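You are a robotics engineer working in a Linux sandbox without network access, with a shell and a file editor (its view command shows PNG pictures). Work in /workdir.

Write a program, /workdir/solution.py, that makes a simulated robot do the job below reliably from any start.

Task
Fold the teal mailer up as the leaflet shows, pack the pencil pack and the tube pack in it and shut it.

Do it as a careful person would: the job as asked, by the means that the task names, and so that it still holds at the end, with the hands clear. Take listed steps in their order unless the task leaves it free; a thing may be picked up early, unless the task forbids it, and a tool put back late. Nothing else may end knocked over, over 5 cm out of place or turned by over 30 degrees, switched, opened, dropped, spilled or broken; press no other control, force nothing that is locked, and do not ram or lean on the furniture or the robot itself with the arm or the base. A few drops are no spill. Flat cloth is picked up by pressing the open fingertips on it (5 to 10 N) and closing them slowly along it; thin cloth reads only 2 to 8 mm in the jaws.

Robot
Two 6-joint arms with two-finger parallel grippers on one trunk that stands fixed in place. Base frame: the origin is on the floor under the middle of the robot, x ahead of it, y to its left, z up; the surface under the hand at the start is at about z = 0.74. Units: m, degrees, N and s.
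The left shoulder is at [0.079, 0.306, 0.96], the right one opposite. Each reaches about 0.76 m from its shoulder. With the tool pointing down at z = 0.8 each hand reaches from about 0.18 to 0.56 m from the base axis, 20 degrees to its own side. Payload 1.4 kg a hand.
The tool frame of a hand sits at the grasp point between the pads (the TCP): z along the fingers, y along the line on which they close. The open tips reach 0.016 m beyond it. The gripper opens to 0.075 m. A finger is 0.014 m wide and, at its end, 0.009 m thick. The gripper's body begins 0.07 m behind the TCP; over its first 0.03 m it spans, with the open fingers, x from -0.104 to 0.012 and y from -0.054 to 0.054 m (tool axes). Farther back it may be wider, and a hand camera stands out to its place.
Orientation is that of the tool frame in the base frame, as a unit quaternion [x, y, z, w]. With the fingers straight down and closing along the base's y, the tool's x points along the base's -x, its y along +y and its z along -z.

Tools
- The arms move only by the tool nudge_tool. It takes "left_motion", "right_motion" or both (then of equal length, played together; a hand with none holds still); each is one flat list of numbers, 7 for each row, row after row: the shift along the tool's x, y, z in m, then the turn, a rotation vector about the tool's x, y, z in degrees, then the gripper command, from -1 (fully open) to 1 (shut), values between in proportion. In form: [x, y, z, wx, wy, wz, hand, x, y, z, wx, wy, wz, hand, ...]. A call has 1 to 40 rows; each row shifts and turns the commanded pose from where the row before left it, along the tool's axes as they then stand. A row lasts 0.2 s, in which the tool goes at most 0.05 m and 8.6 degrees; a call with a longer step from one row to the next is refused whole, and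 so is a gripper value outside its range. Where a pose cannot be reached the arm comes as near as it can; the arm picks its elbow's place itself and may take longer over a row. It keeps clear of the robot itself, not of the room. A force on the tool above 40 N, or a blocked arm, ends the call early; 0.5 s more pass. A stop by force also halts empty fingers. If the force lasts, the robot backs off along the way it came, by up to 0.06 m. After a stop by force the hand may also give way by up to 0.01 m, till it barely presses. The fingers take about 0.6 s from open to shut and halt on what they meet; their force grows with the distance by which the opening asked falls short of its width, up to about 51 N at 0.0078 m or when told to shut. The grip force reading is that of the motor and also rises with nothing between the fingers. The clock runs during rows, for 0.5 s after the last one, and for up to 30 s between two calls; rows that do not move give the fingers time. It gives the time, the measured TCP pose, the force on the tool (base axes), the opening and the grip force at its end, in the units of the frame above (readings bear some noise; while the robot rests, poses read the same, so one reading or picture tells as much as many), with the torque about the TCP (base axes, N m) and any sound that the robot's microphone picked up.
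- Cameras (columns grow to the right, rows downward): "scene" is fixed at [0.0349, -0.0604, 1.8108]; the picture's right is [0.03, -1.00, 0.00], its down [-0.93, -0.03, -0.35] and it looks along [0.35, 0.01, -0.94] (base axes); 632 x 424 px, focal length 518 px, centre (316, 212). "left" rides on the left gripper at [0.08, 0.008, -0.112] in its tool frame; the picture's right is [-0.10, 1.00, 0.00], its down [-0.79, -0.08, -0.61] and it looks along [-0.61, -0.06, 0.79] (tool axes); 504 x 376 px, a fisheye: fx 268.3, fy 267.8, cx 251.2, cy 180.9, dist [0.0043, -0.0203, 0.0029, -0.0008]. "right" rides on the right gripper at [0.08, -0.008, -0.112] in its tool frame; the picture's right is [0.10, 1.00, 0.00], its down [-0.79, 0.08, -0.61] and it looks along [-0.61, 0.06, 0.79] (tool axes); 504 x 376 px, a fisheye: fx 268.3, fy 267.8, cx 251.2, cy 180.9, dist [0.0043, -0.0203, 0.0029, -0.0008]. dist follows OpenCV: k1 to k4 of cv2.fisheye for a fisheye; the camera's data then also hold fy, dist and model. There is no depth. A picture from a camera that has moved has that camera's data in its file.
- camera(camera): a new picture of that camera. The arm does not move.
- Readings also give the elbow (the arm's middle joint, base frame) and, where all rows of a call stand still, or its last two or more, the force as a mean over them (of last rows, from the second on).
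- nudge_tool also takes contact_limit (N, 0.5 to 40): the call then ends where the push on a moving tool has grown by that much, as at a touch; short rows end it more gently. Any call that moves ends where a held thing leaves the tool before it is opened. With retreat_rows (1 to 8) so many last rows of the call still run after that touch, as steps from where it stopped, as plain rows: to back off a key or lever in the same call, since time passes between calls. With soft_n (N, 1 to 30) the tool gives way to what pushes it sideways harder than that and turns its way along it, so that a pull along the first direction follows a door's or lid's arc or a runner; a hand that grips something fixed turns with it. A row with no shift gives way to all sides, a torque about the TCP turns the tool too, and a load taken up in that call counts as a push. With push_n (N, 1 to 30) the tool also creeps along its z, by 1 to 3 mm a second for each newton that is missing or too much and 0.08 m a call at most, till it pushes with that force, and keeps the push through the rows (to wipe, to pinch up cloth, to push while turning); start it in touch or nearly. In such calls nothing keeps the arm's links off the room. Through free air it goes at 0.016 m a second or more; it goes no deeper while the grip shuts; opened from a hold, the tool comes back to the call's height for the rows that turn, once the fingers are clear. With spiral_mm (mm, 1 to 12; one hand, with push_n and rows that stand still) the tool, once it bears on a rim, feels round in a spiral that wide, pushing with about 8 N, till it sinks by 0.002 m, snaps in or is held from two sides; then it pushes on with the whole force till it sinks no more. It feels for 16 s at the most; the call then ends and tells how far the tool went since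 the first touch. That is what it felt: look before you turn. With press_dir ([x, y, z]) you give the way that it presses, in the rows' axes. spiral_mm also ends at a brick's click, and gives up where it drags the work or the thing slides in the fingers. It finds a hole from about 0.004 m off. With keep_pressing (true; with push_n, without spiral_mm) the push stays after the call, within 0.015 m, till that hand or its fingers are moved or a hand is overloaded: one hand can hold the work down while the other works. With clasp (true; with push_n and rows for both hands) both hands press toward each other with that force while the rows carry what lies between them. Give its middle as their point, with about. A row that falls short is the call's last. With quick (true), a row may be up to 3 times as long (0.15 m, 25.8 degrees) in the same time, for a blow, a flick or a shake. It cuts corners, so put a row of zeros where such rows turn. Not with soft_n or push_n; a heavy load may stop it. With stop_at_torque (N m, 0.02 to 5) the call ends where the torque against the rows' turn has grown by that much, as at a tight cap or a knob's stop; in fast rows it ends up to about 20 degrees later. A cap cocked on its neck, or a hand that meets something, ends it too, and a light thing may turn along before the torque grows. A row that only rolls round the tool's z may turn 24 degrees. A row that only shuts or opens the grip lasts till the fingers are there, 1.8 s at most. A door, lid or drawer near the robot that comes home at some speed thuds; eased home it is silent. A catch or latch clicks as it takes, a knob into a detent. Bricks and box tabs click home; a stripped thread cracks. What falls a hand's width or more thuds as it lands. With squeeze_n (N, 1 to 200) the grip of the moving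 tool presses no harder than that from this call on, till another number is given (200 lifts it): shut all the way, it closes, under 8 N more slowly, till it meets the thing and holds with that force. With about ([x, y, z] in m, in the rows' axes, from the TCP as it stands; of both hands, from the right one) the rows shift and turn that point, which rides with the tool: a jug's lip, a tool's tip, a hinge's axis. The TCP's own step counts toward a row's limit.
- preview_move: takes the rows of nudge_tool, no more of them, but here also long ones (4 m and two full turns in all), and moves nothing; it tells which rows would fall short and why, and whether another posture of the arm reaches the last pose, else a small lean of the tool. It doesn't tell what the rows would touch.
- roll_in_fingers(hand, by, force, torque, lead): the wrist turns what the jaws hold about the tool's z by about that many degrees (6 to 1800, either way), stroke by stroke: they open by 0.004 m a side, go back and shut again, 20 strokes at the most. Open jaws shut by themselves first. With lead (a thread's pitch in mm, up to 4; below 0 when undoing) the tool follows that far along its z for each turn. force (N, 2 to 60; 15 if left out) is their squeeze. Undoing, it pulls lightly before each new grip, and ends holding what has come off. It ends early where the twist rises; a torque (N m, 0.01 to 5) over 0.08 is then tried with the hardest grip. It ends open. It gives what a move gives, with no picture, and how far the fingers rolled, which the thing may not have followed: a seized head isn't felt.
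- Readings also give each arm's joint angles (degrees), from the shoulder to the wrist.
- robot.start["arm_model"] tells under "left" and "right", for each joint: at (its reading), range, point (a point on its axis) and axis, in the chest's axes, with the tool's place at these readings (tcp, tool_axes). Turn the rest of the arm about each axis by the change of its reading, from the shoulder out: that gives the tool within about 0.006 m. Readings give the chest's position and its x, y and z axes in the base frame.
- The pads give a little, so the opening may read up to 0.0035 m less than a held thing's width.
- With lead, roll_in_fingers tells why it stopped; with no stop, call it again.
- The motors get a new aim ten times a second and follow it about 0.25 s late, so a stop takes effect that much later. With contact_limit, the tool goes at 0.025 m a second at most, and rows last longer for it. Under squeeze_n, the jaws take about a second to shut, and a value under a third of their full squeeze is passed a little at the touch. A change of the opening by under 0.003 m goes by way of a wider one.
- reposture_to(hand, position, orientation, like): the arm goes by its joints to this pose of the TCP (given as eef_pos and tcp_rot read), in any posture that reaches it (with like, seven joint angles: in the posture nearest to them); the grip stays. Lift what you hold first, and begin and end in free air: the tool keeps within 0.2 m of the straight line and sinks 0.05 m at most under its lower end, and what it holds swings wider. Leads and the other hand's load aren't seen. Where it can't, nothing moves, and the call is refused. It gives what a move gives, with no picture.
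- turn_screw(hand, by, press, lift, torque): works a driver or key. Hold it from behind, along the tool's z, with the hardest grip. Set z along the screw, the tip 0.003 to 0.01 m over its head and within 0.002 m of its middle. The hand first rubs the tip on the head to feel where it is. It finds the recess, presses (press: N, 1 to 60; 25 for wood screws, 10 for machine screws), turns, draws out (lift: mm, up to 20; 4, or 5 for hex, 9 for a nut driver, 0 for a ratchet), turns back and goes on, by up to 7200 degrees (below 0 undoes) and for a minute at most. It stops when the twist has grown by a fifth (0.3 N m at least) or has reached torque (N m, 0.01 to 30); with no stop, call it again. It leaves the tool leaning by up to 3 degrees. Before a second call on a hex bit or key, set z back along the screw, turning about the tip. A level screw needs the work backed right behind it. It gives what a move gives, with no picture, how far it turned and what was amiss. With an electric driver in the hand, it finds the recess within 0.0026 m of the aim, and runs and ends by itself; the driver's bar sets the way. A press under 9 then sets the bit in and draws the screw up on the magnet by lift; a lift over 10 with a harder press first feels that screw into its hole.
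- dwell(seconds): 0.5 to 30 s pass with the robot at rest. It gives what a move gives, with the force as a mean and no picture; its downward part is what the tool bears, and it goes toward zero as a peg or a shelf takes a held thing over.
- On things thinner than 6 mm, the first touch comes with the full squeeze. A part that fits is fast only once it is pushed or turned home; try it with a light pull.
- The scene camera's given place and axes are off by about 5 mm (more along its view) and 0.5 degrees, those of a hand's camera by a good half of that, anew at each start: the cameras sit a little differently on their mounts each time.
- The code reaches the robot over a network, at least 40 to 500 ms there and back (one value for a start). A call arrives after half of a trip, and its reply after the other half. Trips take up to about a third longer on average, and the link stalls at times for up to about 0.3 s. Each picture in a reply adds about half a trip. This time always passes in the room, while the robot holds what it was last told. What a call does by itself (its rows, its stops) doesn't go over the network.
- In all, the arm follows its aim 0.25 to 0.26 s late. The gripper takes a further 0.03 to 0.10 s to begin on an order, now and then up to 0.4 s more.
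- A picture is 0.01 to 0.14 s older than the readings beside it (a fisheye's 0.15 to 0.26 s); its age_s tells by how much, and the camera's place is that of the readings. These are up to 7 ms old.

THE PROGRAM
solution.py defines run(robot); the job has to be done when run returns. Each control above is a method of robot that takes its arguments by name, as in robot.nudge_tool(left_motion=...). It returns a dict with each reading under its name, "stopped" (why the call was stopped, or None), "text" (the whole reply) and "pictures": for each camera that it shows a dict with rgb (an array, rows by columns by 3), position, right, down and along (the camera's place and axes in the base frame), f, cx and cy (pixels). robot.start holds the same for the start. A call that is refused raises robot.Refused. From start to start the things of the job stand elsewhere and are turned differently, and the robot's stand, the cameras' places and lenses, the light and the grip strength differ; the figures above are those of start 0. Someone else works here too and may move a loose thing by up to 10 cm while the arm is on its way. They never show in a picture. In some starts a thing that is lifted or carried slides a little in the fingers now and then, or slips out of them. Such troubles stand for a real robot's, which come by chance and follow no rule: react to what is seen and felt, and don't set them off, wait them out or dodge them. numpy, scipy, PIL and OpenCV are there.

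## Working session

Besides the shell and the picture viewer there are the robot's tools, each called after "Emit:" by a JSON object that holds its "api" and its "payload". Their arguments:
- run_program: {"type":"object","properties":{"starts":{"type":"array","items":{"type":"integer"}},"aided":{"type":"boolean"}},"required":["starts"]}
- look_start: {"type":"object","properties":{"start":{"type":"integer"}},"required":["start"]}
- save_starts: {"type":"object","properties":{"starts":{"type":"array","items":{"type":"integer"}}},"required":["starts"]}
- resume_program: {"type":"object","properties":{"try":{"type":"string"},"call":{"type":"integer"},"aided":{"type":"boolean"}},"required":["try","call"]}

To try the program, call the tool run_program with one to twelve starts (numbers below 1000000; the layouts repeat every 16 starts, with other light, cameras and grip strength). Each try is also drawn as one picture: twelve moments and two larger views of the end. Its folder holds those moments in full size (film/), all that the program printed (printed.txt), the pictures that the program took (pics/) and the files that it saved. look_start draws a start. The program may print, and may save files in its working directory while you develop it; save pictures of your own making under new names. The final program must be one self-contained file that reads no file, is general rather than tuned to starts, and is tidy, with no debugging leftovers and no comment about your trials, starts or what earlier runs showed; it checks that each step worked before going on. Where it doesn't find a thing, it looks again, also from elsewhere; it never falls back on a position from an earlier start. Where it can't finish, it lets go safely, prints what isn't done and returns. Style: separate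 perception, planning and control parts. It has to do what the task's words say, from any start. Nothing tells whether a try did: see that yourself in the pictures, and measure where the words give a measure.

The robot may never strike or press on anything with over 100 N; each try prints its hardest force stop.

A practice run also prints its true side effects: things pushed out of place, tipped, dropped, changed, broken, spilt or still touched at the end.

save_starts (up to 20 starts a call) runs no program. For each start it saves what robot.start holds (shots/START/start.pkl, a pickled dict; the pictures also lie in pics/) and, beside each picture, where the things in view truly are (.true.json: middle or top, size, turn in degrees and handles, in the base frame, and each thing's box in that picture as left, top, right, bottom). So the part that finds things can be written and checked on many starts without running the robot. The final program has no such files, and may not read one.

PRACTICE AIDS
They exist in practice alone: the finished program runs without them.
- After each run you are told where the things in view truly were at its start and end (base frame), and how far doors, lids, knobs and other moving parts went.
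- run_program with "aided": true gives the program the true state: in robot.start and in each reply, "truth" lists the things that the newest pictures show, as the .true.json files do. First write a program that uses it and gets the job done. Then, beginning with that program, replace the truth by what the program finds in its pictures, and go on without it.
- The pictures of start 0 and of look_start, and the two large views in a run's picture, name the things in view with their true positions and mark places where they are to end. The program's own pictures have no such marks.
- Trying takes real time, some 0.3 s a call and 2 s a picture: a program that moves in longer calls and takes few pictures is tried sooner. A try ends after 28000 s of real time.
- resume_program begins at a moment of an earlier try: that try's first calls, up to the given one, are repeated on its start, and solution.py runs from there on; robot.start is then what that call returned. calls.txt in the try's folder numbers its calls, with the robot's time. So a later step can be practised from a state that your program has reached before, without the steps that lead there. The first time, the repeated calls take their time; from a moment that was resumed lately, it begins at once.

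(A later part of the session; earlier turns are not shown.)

```bash
cd /workdir; cat src/b1_finding.py
```

```text
from b_perception import *


class Chart:
    """A picture redrawn as a plan of the things at one height."""

    def __init__(self, sighting, height, step, middle=(0.47, 0.0), half=(0.39, 0.7)):
        self.picture, self.camera = sighting.picture, sighting.camera(sighting.belief.x)
        self.height, self.step, self.origin = height, step, np.subtract(middle, half)
        xs, ys = (np.arange(0, 2 * h, step) + o for h, o in zip(half, self.origin))
        self.points = np.stack([*np.meshgrid(xs, ys, indexing="ij"), np.full((len(xs), len(ys)), height)], -1)
        self.pixels = self.picture.project(self.camera, self.points).astype(np.float32)
        self.seen = self.draw(sighting.free & sighting.table) > 0.99

    def draw(self, channel):
        return cv2.remap(channel.astype(np.float32), self.pixels, None, cv2.INTER_LINEAR)

    def cells(self, points):
        """The columns and rows that these points cover."""
        eye = self.camera[:3, 3]
        cast_down = eye + (points - eye) * (eye[2] - self.height) / np.maximum(eye[2] - points[..., 2:], 0.02)
        return ((cast_down[..., :2] - self.origin) / self.step)[..., ::-1]

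    def mailer(self, M, angles):
        return [self.cells(apply(T, panel.outline)) for T, panel in zip(panel_poses(M, angles), PANELS)]


def locate_mailer(sighting):
    """Where a mailer with the believed creases best covers the teal of a picture, and the share that it covers."""
    chart, angles = Chart(sighting, TABLE, 5 * MM), sighting.belief.x[Belief.ANGLES]
    votes = (np.where(chart.draw(sighting.picture.teal) > TEAL, 1, -1) * chart.seen).astype(np.float32)
    size = 2 * int(0.3 / chart.step) + 1
    near = cv2.boxFilter(np.maximum(votes, 0), -1, (size // 3, size // 3), borderType=cv2.BORDER_CONSTANT)
    spot, yaws = chart.points[np.unravel_index(near.argmax(), near.shape)], range(-180, 180, 6)
    for _ in range(2):
        results = []
        for yaw in yaws:
            shape = fill((size, size), [cells - chart.cells(spot) + size // 2 for cells in chart.mailer(table_pose(*spot[:2], yaw), angles)])
            score = cv2.filter2D(votes, -1, shape.astype(np.float32), borderType=cv2.BORDER_CONSTANT)
            results.append((score.max(), yaw, score.argmax(), shape.sum()))
        best = max(results)
        spot = chart.points.reshape(-1, 3)[best[2]]
        yaws = {result[1] + d for result in sorted(results)[-8:] for d in (-2, 0, 2)}
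    return table_pose(*spot[:2], best[1]), best[0] / (best[3] + 1)


def track(belief, view, room, random):
    """The best fit to a view: near the belief, else farther from it, else wherever the teal is."""
    fit = Sighting(belief, view, room).fit(random)
    if fit.amiss or not fit.good:
        loose = copy.deepcopy(belief)
        for name in fit.amiss[:4]:
            loose.expect_angle(name, belief.angle(name), 20)
        if fit.agreement < 0.93 or fit.share < 0.6:
            loose.disturb(0.02, 8)
        fit = max(fit, Sighting(loose, view, room).fit(random), key=lambda f: f.merit + 6 * (f is fit))
        if fit.agreement < 0.85 or not fit.sound:
            loose = copy.deepcopy(belief)
            loose.expect_place(locate_mailer(fit.sighting)[0], 0.015, 6)
            fit = max(fit, Sighting(loose, view, room).fit(random), key=lambda f: f.merit + 15 * (f is fit))
    return fit


def find_leaflet(sighting):
    """Points on the leaflet's lowest drawings: the teal that is not the mailer's."""
    chart, belief = Chart(sighting, TABLE + 0.015, 4 * MM, (0.65, 0), (0.3, 0.7)), sighting.belief
    mailer = fill(chart.seen.shape, chart.mailer(belief.place(), belief.x[Belief.ANGLES]))
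    rest = (chart.draw(sighting.picture.teal) > 0.22) & chart.seen & (cv2.dilate(mailer, np.ones((9, 9))) == 0)
    rest = cv2.morphologyEx(rest.astype(np.uint8), cv2.MORPH_OPEN, np.ones((4, 4)))
    count, labels = cv2.connectedComponents(cv2.dilate(rest, np.ones((25, 25))))
    if rest.sum() < 100:
        return np.zeros((0, 2))
    drawings = chart.points[(labels == 1 + np.bincount(labels[rest > 0])[1:].argmax()) & (rest > 0), :2]
    return drawings[drawings[:, 0] < drawings[:, 0].min() + 0.08]


def find_table_edge(sighting):
    """How far ahead the table begins: the farthest long straight border before the robot."""
    chart = Chart(sighting, TABLE, 4 * MM, (0.23, 0), (0.15, 0.6))
    colour = np.log(chart.draw(sighting.picture.rgb) + 12)
    usable = chart.seen & (cv2.dilate(chart.draw(sighting.picture.teal), np.ones((3, 3))) < 0.2)
    change = abs(colour[4:] - colour[:-4]).max(2)
    for row in reversed(range(len(change))):
        both = usable[row] & usable[row + 4]
        if both.sum() > 30 and np.median(change[row, both]) > 0.12:
            return float(chart.points[row, 0, 0])
    return float(chart.points[0, 0, 0])


class Pack:
    """A thing to be packed: its size, how its top looks, from what clearness on it may be or is there, and its place in the box."""

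    def __init__(self, name, size, likeness, contrast, faint, clear, berth):
        self.name, self.size, self.likeness, self.contrast = name, np.array(size) * MM, likeness, contrast
        self.faint, self.clear, self.berth = faint, clear, np.array(berth) * MM

    def points(self, P):
        return apply(P, np.array([[u, v, 1] for u in np.linspace(-0.5, 0.5, 7) for v in (-0.5, 0, 0.5)]) * self.size)


PACKS = [Pack("pencil pack", (100, 40, 17), lambda c: (c[..., 0] - c[..., 2]) / (c.mean(-1) + 60), 0.3, 0.16, 0.6, (3, 4, 3)),
         Pack("tube pack", (72, 38, 17), lambda c: np.log(c.min(-1) + 60), 0.08, 0.45, 0.8, (8, 4, 20))]


def pack_peaks(chart, pack, yaws):
    """For each yaw, the place on the chart where the four sides of a pack are clearest, and how clear they are."""
    look = pack.likeness(chart.draw(chart.picture.rgb)).astype(np.float32)
    ground = chart.seen & ((chart.draw(chart.picture.teal) < TEAL) | (chart.height > TABLE + pack.size[2] + CARD / 2))
    if ground.any():
        stride = round(0.014 / chart.step)
        level = median_filter(np.where(ground, look, np.median(look[ground]))[::stride, ::stride], 11)
        look = np.maximum(look, cv2.resize(level, look.shape[::-1]) - pack.contrast / 4)
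    layers = np.dstack([look, chart.seen.astype(np.float32)])
    span = np.arange(-int(0.062 / chart.step), int(0.062 / chart.step) + 1) * chart.step
    size = int(np.hypot(*look.shape))
    for yaw in yaws:
        spin = np.array([[cosd(yaw), sind(yaw)], [-sind(yaw), cosd(yaw)]])
        to_chart = np.column_stack([spin, np.array(look.shape[::-1]) / 2 - spin @ [size // 2, size // 2]])
        turned = cv2.warpAffine(layers, to_chart, (size, size), flags=cv2.INTER_LINEAR | cv2.WARP_INVERSE_MAP)
        sides = []
        for axis, sense in ((0, 1), (0, -1), (1, 1), (1, -1)):
            out = sense * span - pack.size[axis] / 2
            across = -out * np.exp(-0.5 * (out / (1.4 * min(chart.step, 2.5 * MM))) ** 2)
            across, along = across / across.clip(0).sum(), abs(span) < pack.size[1 - axis] / 2 - 2 * MM

            def summed(layer, along, across):
                return cv2.sepFilter2D(turned[..., layer], -1, *(along / along.sum(), across)[::1 - 2 * axis])

            seen = summed(1, along, abs(across)) > 0.95 * abs(across).sum()
            sides += [np.tanh(summed(0, along & half, across) / pack.contrast) * seen for half in (span <= 0, span >= 0)]
        values = np.mean(sides, 0) * 0.7 + np.min(sides, 0) * 0.3
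        cell = to_chart @ [*np.unravel_index(values.argmax(), values.shape)[::-1], 1]
        yield float(values.max()), yaw, chart.origin + cell[::-1] * chart.step


def find_pack(sighting, pack, room, base=TABLE, near=None, radius=0.16):
    """The pose of a pack lying at the height base, from the four sides of its top, and how clear they are."""
    top = base + pack.size[2]
    chart = Chart(sighting, top, 3.5 * MM, *(((0.45, 0), (0.3, 0.61)) if near is None else (near[:2], (radius, radius))))
    chart.seen &= chart.points[..., 0] > room.edge - 0.015
    for spot in room.empty.get(pack, []) * (near is None):
        chart.seen &= np.linalg.norm(chart.points[..., :2] - spot[:2], axis=2) > 0.03
    _, yaw, middle = max(pack_peaks(chart, pack, range(0, 180, 9)), key=lambda peak: peak[0])
    peaks = list(pack_peaks(Chart(sighting, top, 1.5 * MM, middle, (0.07, 0.07)), pack, np.arange(yaw - 9, yaw + 10, 1.5)))
    quality = max(peak[0] for peak in peaks)
    weights = [max(peak[0] - 0.95 * quality, 0) + 1e-12 for peak in peaks]
    yaw, middle = (np.average([peak[k] for peak in peaks], 0, weights) for k in (1, 2))
    return pose([*middle, base], turn(UP, yaw)), quality


class Room:
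    """What stands around the mailer: the table's near edge, the leaflet's footprint, and the packs outside and in it."""

    def __init__(self):
        self.edge, self.foot, self.leaflet = 0.0, 0.9, np.zeros((0, 2))
        self.packs, self.packed, self.hints, self.empty = {}, {}, {}, {}

    def chart(self, sightings):
        self.edge = max(find_table_edge(sighting) for sighting in sightings)
        drawings = np.vstack([find_leaflet(sighting) for sighting in sightings])
        if len(drawings):
            self.foot, left, right = drawings[:, 0].min() - 0.025, drawings[:, 1].max() + 0.04, drawings[:, 1].min() - 0.04
            self.leaflet = np.array([[x, y] for x in (self.foot, self.foot + 0.2) for y in (left, right)])

    def leaflet_points(self):
        ys = np.arange(self.leaflet[1, 1], self.leaflet[0, 1] + 0.02, 0.02) if len(self.leaflet) else []
        return np.reshape([[self.foot + 0.8 * up, y, TABLE + up] for up in np.arange(0, 0.25, 0.02) for y in ys], (-1, 3))

    def solids(self, M):
        """The corners of each pack, loose or in the mailer at M."""
        corners = np.array(list(itertools.product((-0.5, 0.5), (-0.5, 0.5), (0, 1))))
        return [apply(P, corners * pack.size) for pack, P in [*self.packs.items(), *((pack, M @ P) for pack, P in self.packed.items())]]

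    def points(self, but=None):
        return np.vstack([self.leaflet_points()] + [pack.points(P) for pack, P in self.packs.items() if pack is not but])
```

```bash
cd /workdir; cat src/b_perception.py
```

```text
from a_geometry import *
# ======================================================================================
# Perception
# ======================================================================================

TEAL = 0.3


class Picture:
    """A picture with its camera model and the colour channels that the fits use."""

    def __init__(self, data):
        self.rgb = np.asarray(data["rgb"])
        left, _, right = np.linalg.svd(np.column_stack([data["right"], data["down"], data["along"]]))
        self.given = pose(data["position"], left @ right)
        self.focal = np.array([data["f"], data.get("fy", data["f"])], float)
        self.centre = np.array([data["cx"], data["cy"]], float)
        self.dist = np.array(data["dist"]) if data.get("model") == "fisheye" else None
        colour = cv2.GaussianBlur(self.rgb.astype(np.float32), (0, 0), 0.6)
        self.grey = colour.mean(2)
        self.shade = np.log(self.grey + 12)
        cyan = (colour[..., 1] + colour[..., 2]) / 2
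        self.chroma = cyan - colour[..., 0]
        self.teal = self.chroma / (cyan + 12)

    def _stretch(self, t):
        k, t2 = self.dist, t * t
        return 1 + t2 * (k[0] + t2 * (k[1] + t2 * (k[2] + t2 * k[3])))

    def project(self, T, points):
        X = (np.asarray(points, float) - T[:3, 3]) @ T[:3, :3]
        if self.dist is None:
            return X[..., :2] / np.maximum(X[..., 2:], 1e-3) * self.focal + self.centre
        r = np.linalg.norm(X[..., :2], axis=-1, keepdims=True) + 1e-12
        t = np.minimum(np.arctan2(r, X[..., 2:]), 1.7)
        return X[..., :2] / r * t * self._stretch(t) * self.focal + self.centre

    def rays(self, T, pixels):
        m = (np.asarray(pixels, float) - self.centre) / self.focal
        if self.dist is None:
            return unit(np.concatenate([m, np.ones(m.shape[:-1] + (1,))], -1)) @ T[:3, :3].T
        t = d = np.linalg.norm(m, axis=-1, keepdims=True) + 1e-12
        for _ in range(8):
            t = d / self._stretch(t)
        return np.concatenate([m / d * np.sin(t), np.cos(t)], -1) @ T[:3, :3].T

    def on_level(self, T, pixels, height):
        rays = self.rays(T, pixels)
        return T[:3, 3] + rays * (height - T[2, 3]) / np.minimum(rays[..., 2:], -1e-3)

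    def grid(self, step):
        return np.dstack(np.indices(self.grey.shape)[::-1])[step // 2::step, step // 2::step]

    @staticmethod
    def read(channel, pixels, outside=0.0):
        return map_coordinates(channel, [pixels[..., 1], pixels[..., 0]], order=1, cval=outside)


def nominal_mount(hand):
    s = SIDE[hand]
    return pose([0.0803, s * 0.0078, -0.1116], frame([-0.6091, -s * 0.0598, 0.7908], np.array([-s * 0.0977, 0.9952, 0])))


def find_mount(picture, hand):
    """Where the camera sits on its gripper, from the outline of the open fingers."""
    outlines = (([[5, 3.33, 18.57], [5, 8.37, -9.78], [5, 27.06, -55]], (8, 8), 1),
                ([[-2.85, 0, 18.57], [-40.74, 2.28, -20], [-60.83, 4.41, -40]], (8, 4), -1),
                ([[4, 0, 18.57], [4, 3.33, 18.57]], (2,), 1))
    points, tangents = [], []
    for s in (1, -1):
        for corners, counts, sense in outlines:
            corners = np.array(corners, float)
            for a, b, count in zip(corners[:-1], corners[1:], counts):
                for t in np.arange(1, count + 1) / (count + 1):
                    points.append((a + (b - a) * t + [0, 37.5, 0]) * [MM, s * MM, MM])
                    tangents.append(unit((b - a) * sense * s * [1, s, 1]))
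    points, tangents = np.array(points), np.array(tangents)
    scale = np.array([3 * MM] * 3 + [np.radians(0.25)] * 3)
    nominal, x = nominal_mount(hand), np.zeros(6)
    for reach in (14, 10, 6, 3, 3):
        T = nudged(nominal, x * scale)
        pixels = picture.project(T, points)
        normals = unit((picture.project(T, points + tangents * MM) - pixels)[:, ::-1] * [1, -1])
        t = np.arange(-reach - 1, reach + 1.01, 0.25)
        profile = picture.read(picture.grey, pixels[:, None] + t[:, None] * normals[:, None])
        rise = profile[:, 8:] - profile[:, :-8]
        best, top = rise.argmax(1), rise.max(1)
        good = (top > 25) & (best > 0) & (best < rise.shape[1] - 1)
        weight = np.maximum(rise - 0.6 * top[:, None], 0) * (abs(np.arange(rise.shape[1]) - best[:, None]) < 8)
        found = pixels + normals * ((weight @ t[4:-4]) / (weight.sum(1) + 1e-9))[:, None]

        def misfit(y):
            gaps = ((picture.project(nudged(nominal, y * scale), points) - found) * normals).sum(1)
            return np.concatenate([gaps * good / 0.3, y])

        x = least_squares(misfit, x, loss="soft_l1", f_scale=2).x
    return nudged(nominal, x * scale)


def gripper_solids(opening):
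    """Convex pieces of a gripper in its tool frame, each as its corner points."""
    finger = np.array([[6, 0, 19], [6, 4, 19], [-5, 0, 19], [-5, 4, 19], [6, 28, -57], [6, 0, -57], [0, 28, -72], [0, 0, -72],
                       [-42, 0, -20], [-42, 10, -20], [-100, 0, -52], [-100, 22, -57]]) * MM
    body = np.array([[x, y, z] for x in (-104, 8) for y in (-52, 52) for z in (-70, -100)]) * MM
    return [(finger + [0, opening / 2, 0]) * [1, s, 1] for s in (1, -1)] + [body]


def robot_mask(picture, camera, arms, own=None):
    """True where the picture is clear of the robot. arms: hand -> (joint angles, tool pose, opening)."""
    hidden = np.zeros(picture.grey.shape, np.uint8)
    for hand, (q, tool, opening) in arms.items():
        drawn = np.zeros_like(hidden)
        for solid in gripper_solids(opening):
            corners = apply(tool, solid)
            filled = np.concatenate([corners, ((corners[:, None] + corners) / 2).reshape(-1, 3)])
            filled = filled[(filled - camera[:3, 3]) @ camera[:3, 2] > -0.01]
            if len(filled) > 2:
                cv2.fillConvexPoly(drawn, cv2.convexHull(np.round(picture.project(camera, filled)).astype(np.int32)), 1)
        joints = KINEMATICS[hand].chain(q)[1]
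        rods = [(joints[5], apply(tool, [-0.044, 0, -0.1]), 0.045), (joints[3], joints[5], 0.05)]
        if hand != own:
            rods += [(joints[1], joints[2], 0.05), (joints[2], joints[3], 0.05),
                     (apply(tool, [0, 0, -0.11]), apply(tool, [0.085, 0, -0.118]), 0.025)]
        for a, b, radius in rods:
            for p in np.linspace(a, b, 10):
                away = p - camera[:3, 3]
                if away @ camera[:3, 2] > 0.02:
                    size = picture.focal[0] * np.arcsin(min(radius / np.linalg.norm(away), 1.0))
                    cv2.circle(drawn, tuple(int(c) for c in picture.project(camera, p)), int(size), 1, -1)
        grow = 7 if hand == own or own is None else 21
        hidden |= cv2.dilate(drawn, np.ones((grow, grow), np.uint8))
    if picture.dist is not None:
        rows, columns = np.indices(hidden.shape)
        hidden[np.hypot(columns - picture.centre[0], rows - picture.centre[1]) > 268] = 1
    hidden[:3], hidden[-3:], hidden[:, :3], hidden[:, -3:] = 1, 1, 1, 1
    return hidden == 0


def _outline_samples():
    rows = []
    for k, panel in enumerate(PANELS):
        for side, (a, b) in enumerate(zip(panel.outline, np.roll(panel.outline, -1, 0))):
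            count = max(1, int(np.linalg.norm(b - a) / (4 * MM)))
            for t in (np.arange(count) + 0.5) / count:
                p = a + (b - a) * t
                beyond = p + panel.normals[side] * MM
                joined = [j for j, other in enumerate(PANELS) if side in panel.creases and j != k
                          and (PARENT[j] == k or PARENT[k] == j) and other.contains(beyond)]
                if not (panel.name == "front" and abs(p[0]) < 12 * MM and p[1] < -0.1):
                    rows.append((k, p, panel.along[side], panel.normals[side], joined[0] if joined else -1))
    return [np.array(column) for column in zip(*rows)]


EDGE_PANEL, EDGE_POINT, EDGE_ALONG, EDGE_NORMAL, EDGE_JOINED = _outline_samples()


RIMS = [np.vstack([np.linspace(a, b, int(np.linalg.norm(b - a) / 0.02) + 1, endpoint=False)
                   for a, b in zip(panel.outline, np.roll(panel.outline, -1, 0))]) for panel in PANELS]


def fill(shape, polygons):
    mask = np.zeros(shape, np.uint8)
    for polygon in polygons:
        cv2.fillPoly(mask, [np.round(np.clip(polygon, -2000, 2000) * 8).astype(np.int32)], 1, shift=3)
    return mask


def cast(poses, eye, rays):
    """For rays from the eye, the distance to each panel's near face (infinite where it is missed)."""
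    depth = np.full((len(rays), len(PANELS)), np.inf)
    for k, (panel, T) in enumerate(zip(PANELS, poses)):
        origin, local = (eye - T[:3, 3]) @ T[:3, :3], rays @ T[:3, :3]
        t = (np.sign(origin[2]) * CARD / 2 - origin[2]) / (local[:, 2] + 1e-12)
        hit = (t > 0) & panel.contains(origin + t[:, None] * local)
        depth[hit, k] = t[hit]
    return depth


class Outline:
    """The borders of the mailer's teal faces that a camera should see."""

    def __init__(self, picture, camera, poses, clear):
        eye = camera[:3, 3]
        facing = ((eye - poses[:, :3, 3]) * poses[:, :3, 2]).sum(1)
        R, sense = poses[EDGE_PANEL, :3, :3], np.sign(facing)[EDGE_PANEL]
        points = np.einsum("nij,nj->ni", R, EDGE_POINT + np.outer(sense, UP) * CARD / 2) + poses[EDGE_PANEL, :3, 3]
        pixels = picture.project(camera, points)
        outward = picture.project(camera, points + np.einsum("nij,nj->ni", R, EDGE_NORMAL) * MM) - pixels
        along = picture.project(camera, points + np.einsum("nij,nj->ni", R, EDGE_ALONG) * MM) - pixels
        normals = unit(along[:, ::-1] * [1, -1])
        spread = (outward * normals).sum(1)
        normals *= np.sign(spread)[:, None]
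        rows = np.arange(len(points))
        inside = cast(poses, eye, picture.rays(camera, pixels - 2 * normals))
        beyond = cast(poses, eye, picture.rays(camera, pixels + 3 * normals))
        own = inside[rows, EDGE_PANEL]
        open_air = np.isinf(beyond.min(1))
        crease = EDGE_JOINED >= 0
        covered = beyond.min(1) < np.linalg.norm(points - eye, axis=1) - 6 * MM
        keep = np.isfinite(own) & (own <= inside.min(1) + 1e-4) & ~covered & (abs(spread) > 0.05)
        keep &= open_air | ~crease & (beyond.min(1) > own + 8 * MM)
        free = clear.astype(np.float32)
        keep &= (picture.read(free, pixels - 2 * normals) > 0.99) & (picture.read(free, pixels + 2 * normals) > 0.99)
        self.panel, self.points, self.pixels = EDGE_PANEL[keep], points[keep], pixels[keep]
        self.normals, self.open_air, self.crease = normals[keep], open_air[keep], crease[keep]
        self.weight = np.minimum(np.linalg.norm(along[keep], axis=1), 1.0) * np.where(self.crease, 0.4, 1.0)
        moved = picture.project(camera, self.points[:, None] + np.eye(3) * 1e-5) - self.pixels[:, None]
        self.gain = np.einsum("nij,nj->ni", moved, self.normals) / 1e-5

    def response(self, picture, clear, reach):
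        """How much each place on each border's normal looks like the end of a teal face."""
        t = np.arange(-reach - 3, reach + 3.01, 0.5)
        line = self.pixels[:, None] + t[:, None] * self.normals[:, None]
        teal, chroma, shade = (picture.read(c, line) for c in (picture.teal, picture.chroma, picture.shade))
        free = picture.read(clear.astype(np.float32), line)[:, 6:-6] > 0.99
        inner, outer = teal[:, 2:-10], np.minimum(teal[:, 8:-4], teal[:, 11:-1])
        fall = (chroma[:, 4:-8] - chroma[:, 8:-4]) / (np.maximum(chroma[:, 2:-10], 0) + 8)
        ends = np.clip(fall, 0, 1) * np.clip((inner - outer) / 0.25, 0, 1)
        step = np.clip(abs(shade[:, 4:-8] - shade[:, 8:-4]) * 1.5, 0, 0.5) * ~self.open_air[:, None]
        strength = np.maximum(ends, step) * np.clip((np.minimum(inner, teal[:, :-12]) - 0.15) / 0.1, 0, 1)
        return t[6:-6], strength * free


class Belief:
    """Gaussian belief about the mailer's place and creases, and the errors of arms and scene camera."""

    PLACE, ANGLES, SCENE, SIZE = slice(0, 6), slice(6, 22), slice(34, 40), 46
    JOINTS = {"left": slice(22, 28), "right": slice(28, 34)}
    LOCAL = slice(40, 46)
    LOCAL_SPREAD = np.array([2.5 * MM] * 3 + [np.radians(0.5)] * 3)

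    def __init__(self):
        self.x = np.zeros(self.SIZE)
        spread = np.zeros(self.SIZE)
        spread[self.PLACE] = [0.02, 0.02, 0.3 * MM, 0.002, 0.002, 0.1]
        spread[self.ANGLES] = np.radians(0.3)
        spread[22:34] = np.radians([1, 1.5, 1.5, 2, 1.5, 1.5] * 2)
        spread[self.SCENE] = [5 * MM, 5 * MM, 10 * MM] + [np.radians(0.5)] * 3
        spread[self.LOCAL] = self.LOCAL_SPREAD
        self.P = np.diag(spread ** 2)

    def place(self, x=None):
        p = (self.x if x is None else x)[self.PLACE]
        return pose(p[:3] + [0, 0, TABLE], exp_rot([p[3], p[4], 0]) @ exp_rot([0, 0, p[5]]))

    def angle(self, name):
        return float(np.degrees(self.x[self.ANGLES][INDEX[name] - 1]))

    def points(self):
        return mailer_points(self.place(), self.x[self.ANGLES])

    def loosen(self, k, value, spread):
        self.x[k] = value
        self.P[k, :], self.P[:, k] = 0, 0
        self.P[k, k] = spread ** 2

    def expect_angle(self, name, degrees, spread):
        self.loosen(self.ANGLES.start + INDEX[name] - 1, np.radians(degrees), np.radians(spread))

    def expect_place(self, M, shift, degrees):
        values = (M[0, 3], M[1, 3], 0, 0, 0, np.radians(yaw_of(M)))
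        for k, spread in enumerate((shift, shift, 0.3 * MM, 0.004, 0.004, np.radians(degrees))):
            self.loosen(k, values[k], spread)

    def disturb(self, shift, degrees):
        for k, spread in ((0, shift), (1, shift), (5, np.radians(degrees))):
            self.P[k, k] += spread ** 2

    def tool(self, hand, q, x=None):
        x = self.x if x is None else x
        return nudged(KINEMATICS[hand].forward(q + x[self.JOINTS[hand]]), x[self.LOCAL])


class View:
    """A picture, the arms' joint angles and openings as it was taken, and the hand and mount of its camera."""

    def __init__(self, picture, arms, hand=None, mount=None):
        self.picture, self.arms, self.hand, self.mount = picture, arms, hand, mount


class Sighting:
    """One view, to be explained by a state near the belief."""

    def __init__(self, belief, view, room):
        self.belief = belief = copy.deepcopy(belief)
        self.picture, self.hand, self.mount = view.picture, view.hand, view.mount
        self.q = view.arms[self.hand][0] if self.hand else None
        for k, spread in zip(range(belief.LOCAL.start, belief.SIZE), belief.LOCAL_SPREAD):
            belief.loosen(k, 0.0, spread)
        arms = {h: (q + belief.x[belief.JOINTS[h]], belief.tool(h, q), opening) for h, (q, opening) in view.arms.items()}
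        camera = self.camera(belief.x)
        self.free, leaflet = robot_mask(self.picture, camera, arms, self.hand), room.leaflet
        packs = [cv2.convexHull(self.picture.project(camera, corners).astype(np.float32))[:, 0]
                 for corners in room.solids(belief.place()) if ((corners - camera[:3, 3]) @ camera[:3, 2]).min() > 0]
        self.clear = self.free & (cv2.dilate(fill(self.free.shape, packs), np.ones((11, 11))) == 0)
        ground = self.picture.on_level(camera, self.picture.grid(4), TABLE)[..., :2]
        table = (ground[..., 0] < 0.95) & (abs(ground[..., 1]) < 0.9)
        if len(leaflet):
            faces = ConvexHull(np.vstack([leaflet, leaflet + 9 * (leaflet - camera[:2, 3])])).equations
            table &= (ground @ faces[:, :2].T + faces[:, 2]).max(2) > 0
        self.table = cv2.resize(table.astype(np.uint8), self.clear.shape[::-1], interpolation=cv2.INTER_NEAREST) > 0

    def camera(self, x):
        if self.hand:
            return self.belief.tool(self.hand, self.q, x) @ self.mount
        return nudged(self.picture.given, x[Belief.SCENE])

    def outline(self, x):
        """The visible borders at state x, and how far each moves across itself per unit of the state."""
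        b, camera = self.belief, self.camera(x)
        poses = panel_poses(b.place(x), x[b.ANGLES])
        o = Outline(self.picture, camera, poses, self.clear)

        def about(origin):
            return np.hstack([o.gain, np.cross(o.points - origin, o.gain)])

        J = np.zeros((len(o.points), b.SIZE))
        J[:, b.PLACE] = about(b.place(x)[:3, 3])
        for k, panel in enumerate(PANELS[1:], 1):
            moment = np.cross(o.points - apply(poses[k], panel.hinge), o.gain)
            J[:, b.ANGLES.start + k - 1] = moment @ (poses[k][:3, :3] @ panel.axis) * CARRIED[o.panel, k - 1]
        if self.hand:
            J[:, b.LOCAL] = -about(b.tool(self.hand, self.q, x)[:3, 3])
            J[:, b.JOINTS[self.hand]] = J[:, b.LOCAL] @ KINEMATICS[self.hand].jacobian(self.q + x[b.JOINTS[self.hand]])
        else:
            J[:, b.SCENE] = -about(camera[:3, 3])
        return o, J

    def search(self, x, random, trials=150):
        """The best of many guesses, each built by trusting a few edges in turn."""
        o, J = self.outline(x)
        if len(J) < 10:
            return x
        P0 = self.belief.P
        reach = float(np.clip(np.ceil(2.5 * np.sqrt(((J @ P0) * J).sum(1).max())), 4, 70))
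        t, strength = o.response(self.picture, self.clear, reach)
        peaks = strength * (strength >= np.roll(strength, 1, 1)) * (strength >= np.roll(strength, -1, 1)) * (strength > 0.2)
        wide = cv2.GaussianBlur(cv2.dilate(np.minimum(strength * 2, 1).astype(np.float32), np.ones((1, 3))), (9, 1), 2)
        rows, best, best_score = np.arange(len(J)), x, -np.inf
        information = np.linalg.inv(P0)
        for _ in range(trials):
            d, P = self.belief.x - x, P0.copy()
            for _ in range(14):
                variance = ((J @ P) * J).sum(1) + 1
                i = random.choice(len(J), p=np.minimum(variance, 30) / np.minimum(variance, 30).sum())
                odds = peaks[i] * np.exp(-0.5 * (t - J[i] @ d) ** 2 / variance[i])
                if random.random() * (odds.sum() + 0.03) < odds.sum():
                    gain = P @ J[i] / variance[i]
                    d = d + gain * (random.choice(t, p=odds / odds.sum()) - J[i] @ d)
                    P -= np.outer(gain, gain) * variance[i]
            column = np.clip(np.round((J @ d - t[0]) * 2).astype(int), 0, len(t) - 1)
            off = x + d - self.belief.x
            score = wide[rows, column] @ o.weight - 0.5 * off @ information @ off
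            if score > best_score:
                best, best_score = x + d, score
        return best

    def refine(self, x, widths=(4, 3, 2, 1.5, 1, 1)):
        """Pull the borders onto the nearest edges; gives the state, its covariance and each border's match."""
        information = np.linalg.inv(self.belief.P)
        for width in widths:
            o, J = self.outline(x)
            t, strength = o.response(self.picture, self.clear, 3 * width + 1)
            best = (strength * np.exp(-0.5 * (t / (1.5 * width)) ** 2)).argmax(1)
            top = strength[np.arange(len(J)), best]
            near = np.maximum(strength - 0.6 * top[:, None], 0) * (abs(t - t[best][:, None]) <= 1.5)
            gap = near @ t / (near.sum(1) + 1e-9)
            found = np.clip(top * 4 - 0.4, 0, 1)
            d = np.zeros(len(x))
            for _ in range(3):
                match = found / (1 + ((gap - J @ d) / width) ** 2)
                w = match * o.weight / 1.5 ** 2
                A = information + J.T @ (J * w[:, None])
                d = np.linalg.solve(A, J.T @ (w * gap) + information @ (self.belief.x - x))
            x = x + d
        return x, np.linalg.inv(A), o, match

    def silhouette(self, x):
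        """The areas (m2) where picture and state both show the mailer, and where only one of them does."""
        b, camera = self.belief, self.camera(x)
        poses = panel_poses(b.place(x), x[b.ANGLES])
        drawn = fill(self.clear.shape, [self.picture.project(camera, apply(T, rim)) for T, rim in zip(poses, RIMS)]) > 0
        teal = self.picture.teal > TEAL
        differ = (drawn & ~teal | teal & ~drawn & self.table) & self.clear
        differ = cv2.morphologyEx(differ.astype(np.uint8), cv2.MORPH_OPEN, np.ones((3, 3)))
        pixel = (np.linalg.norm(camera[:3, 3] - b.place(x)[:3, 3]) / self.picture.focal[0]) ** 2
        return (drawn & teal & self.clear).sum() * pixel, differ.sum() * pixel

    def merit(self, x):
        """How well a state explains the picture's edges and its teal."""
        b, camera = self.belief, self.camera(x)
        o = Outline(self.picture, camera, panel_poses(b.place(x), x[b.ANGLES]), self.clear)
        t, strength = o.response(self.picture, self.clear, 5)
        found = (np.minimum(strength * 2.5, 1) * np.exp(-0.5 * (t / 3) ** 2)).max(1)
        return (found - 0.4) @ o.weight - self.silhouette(x)[1] / (40 * MM * MM)

    def scan(self, x, k):
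        """The state with the one crease k turned to where it best explains the picture."""
        mean, spread = self.belief.x[k], np.sqrt(self.belief.P[k, k])
        low, high = np.clip(mean + np.array([-2.5, 2.5]) * spread, *PANELS[k - Belief.ANGLES.start + 1].span)
        options = np.tile(x, (int((high - low) / np.radians(5)) + 2, 1))
        options[:, k] = np.linspace(low, high, len(options))
        return max(options, key=lambda y: self.merit(y) - ((y[k] - mean) / spread) ** 2)

    def fit(self, random):
        """Explain the picture; creases that are hardly known are first tried all along their range."""
        b = self.belief
        vague = [k for k in range(b.ANGLES.start, b.ANGLES.stop) if b.P[k, k] > np.radians(11) ** 2]
        guesses = [self.refine(self.search(b.x, random), (4, 3))[0] for _ in range(3)]
        x = max(guesses, key=self.merit)
        for k in vague + vague[:-1]:
            x = self.scan(x, k)
        guesses = [self.refine(x), self.refine(self.search(x, random, 60))]
        return Fit(self, *max(guesses, key=lambda guess: self.merit(guess[0])))


class Fit:
    """A state found in a picture, its covariance, and whether it can be trusted."""

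    def __init__(self, sighting, x, P, outline, match):
        self.sighting, self.x, self.P, self.outline, self.match = sighting, x, P, outline, match
        shared, differing = sighting.silhouette(x)
        self.agreement = shared / (shared + differing + 1e-9)
        self.support = outline.weight @ (match > 0.4)
        self.share = self.support / (outline.weight.sum() + 1e-9)
        self.merit = sighting.merit(x)
        self.sound = self.support > 25 and self.agreement > 0.75 and self.share > (0.35 if self.agreement > 0.95 else 0.5)
        self.good = self.sound and self.share > 0.65 and self.agreement > 0.93
        self.camera = sighting.camera(x)
        shown, found = (np.bincount(outline.panel, outline.weight * outline.open_air * w, len(PANELS)) for w in (1, match > 0.4))
        self.amiss = [panel.name for panel, a, b in zip(PANELS[1:], shown[1:], found[1:]) if a > 5 and b < 0.35 * a]
```

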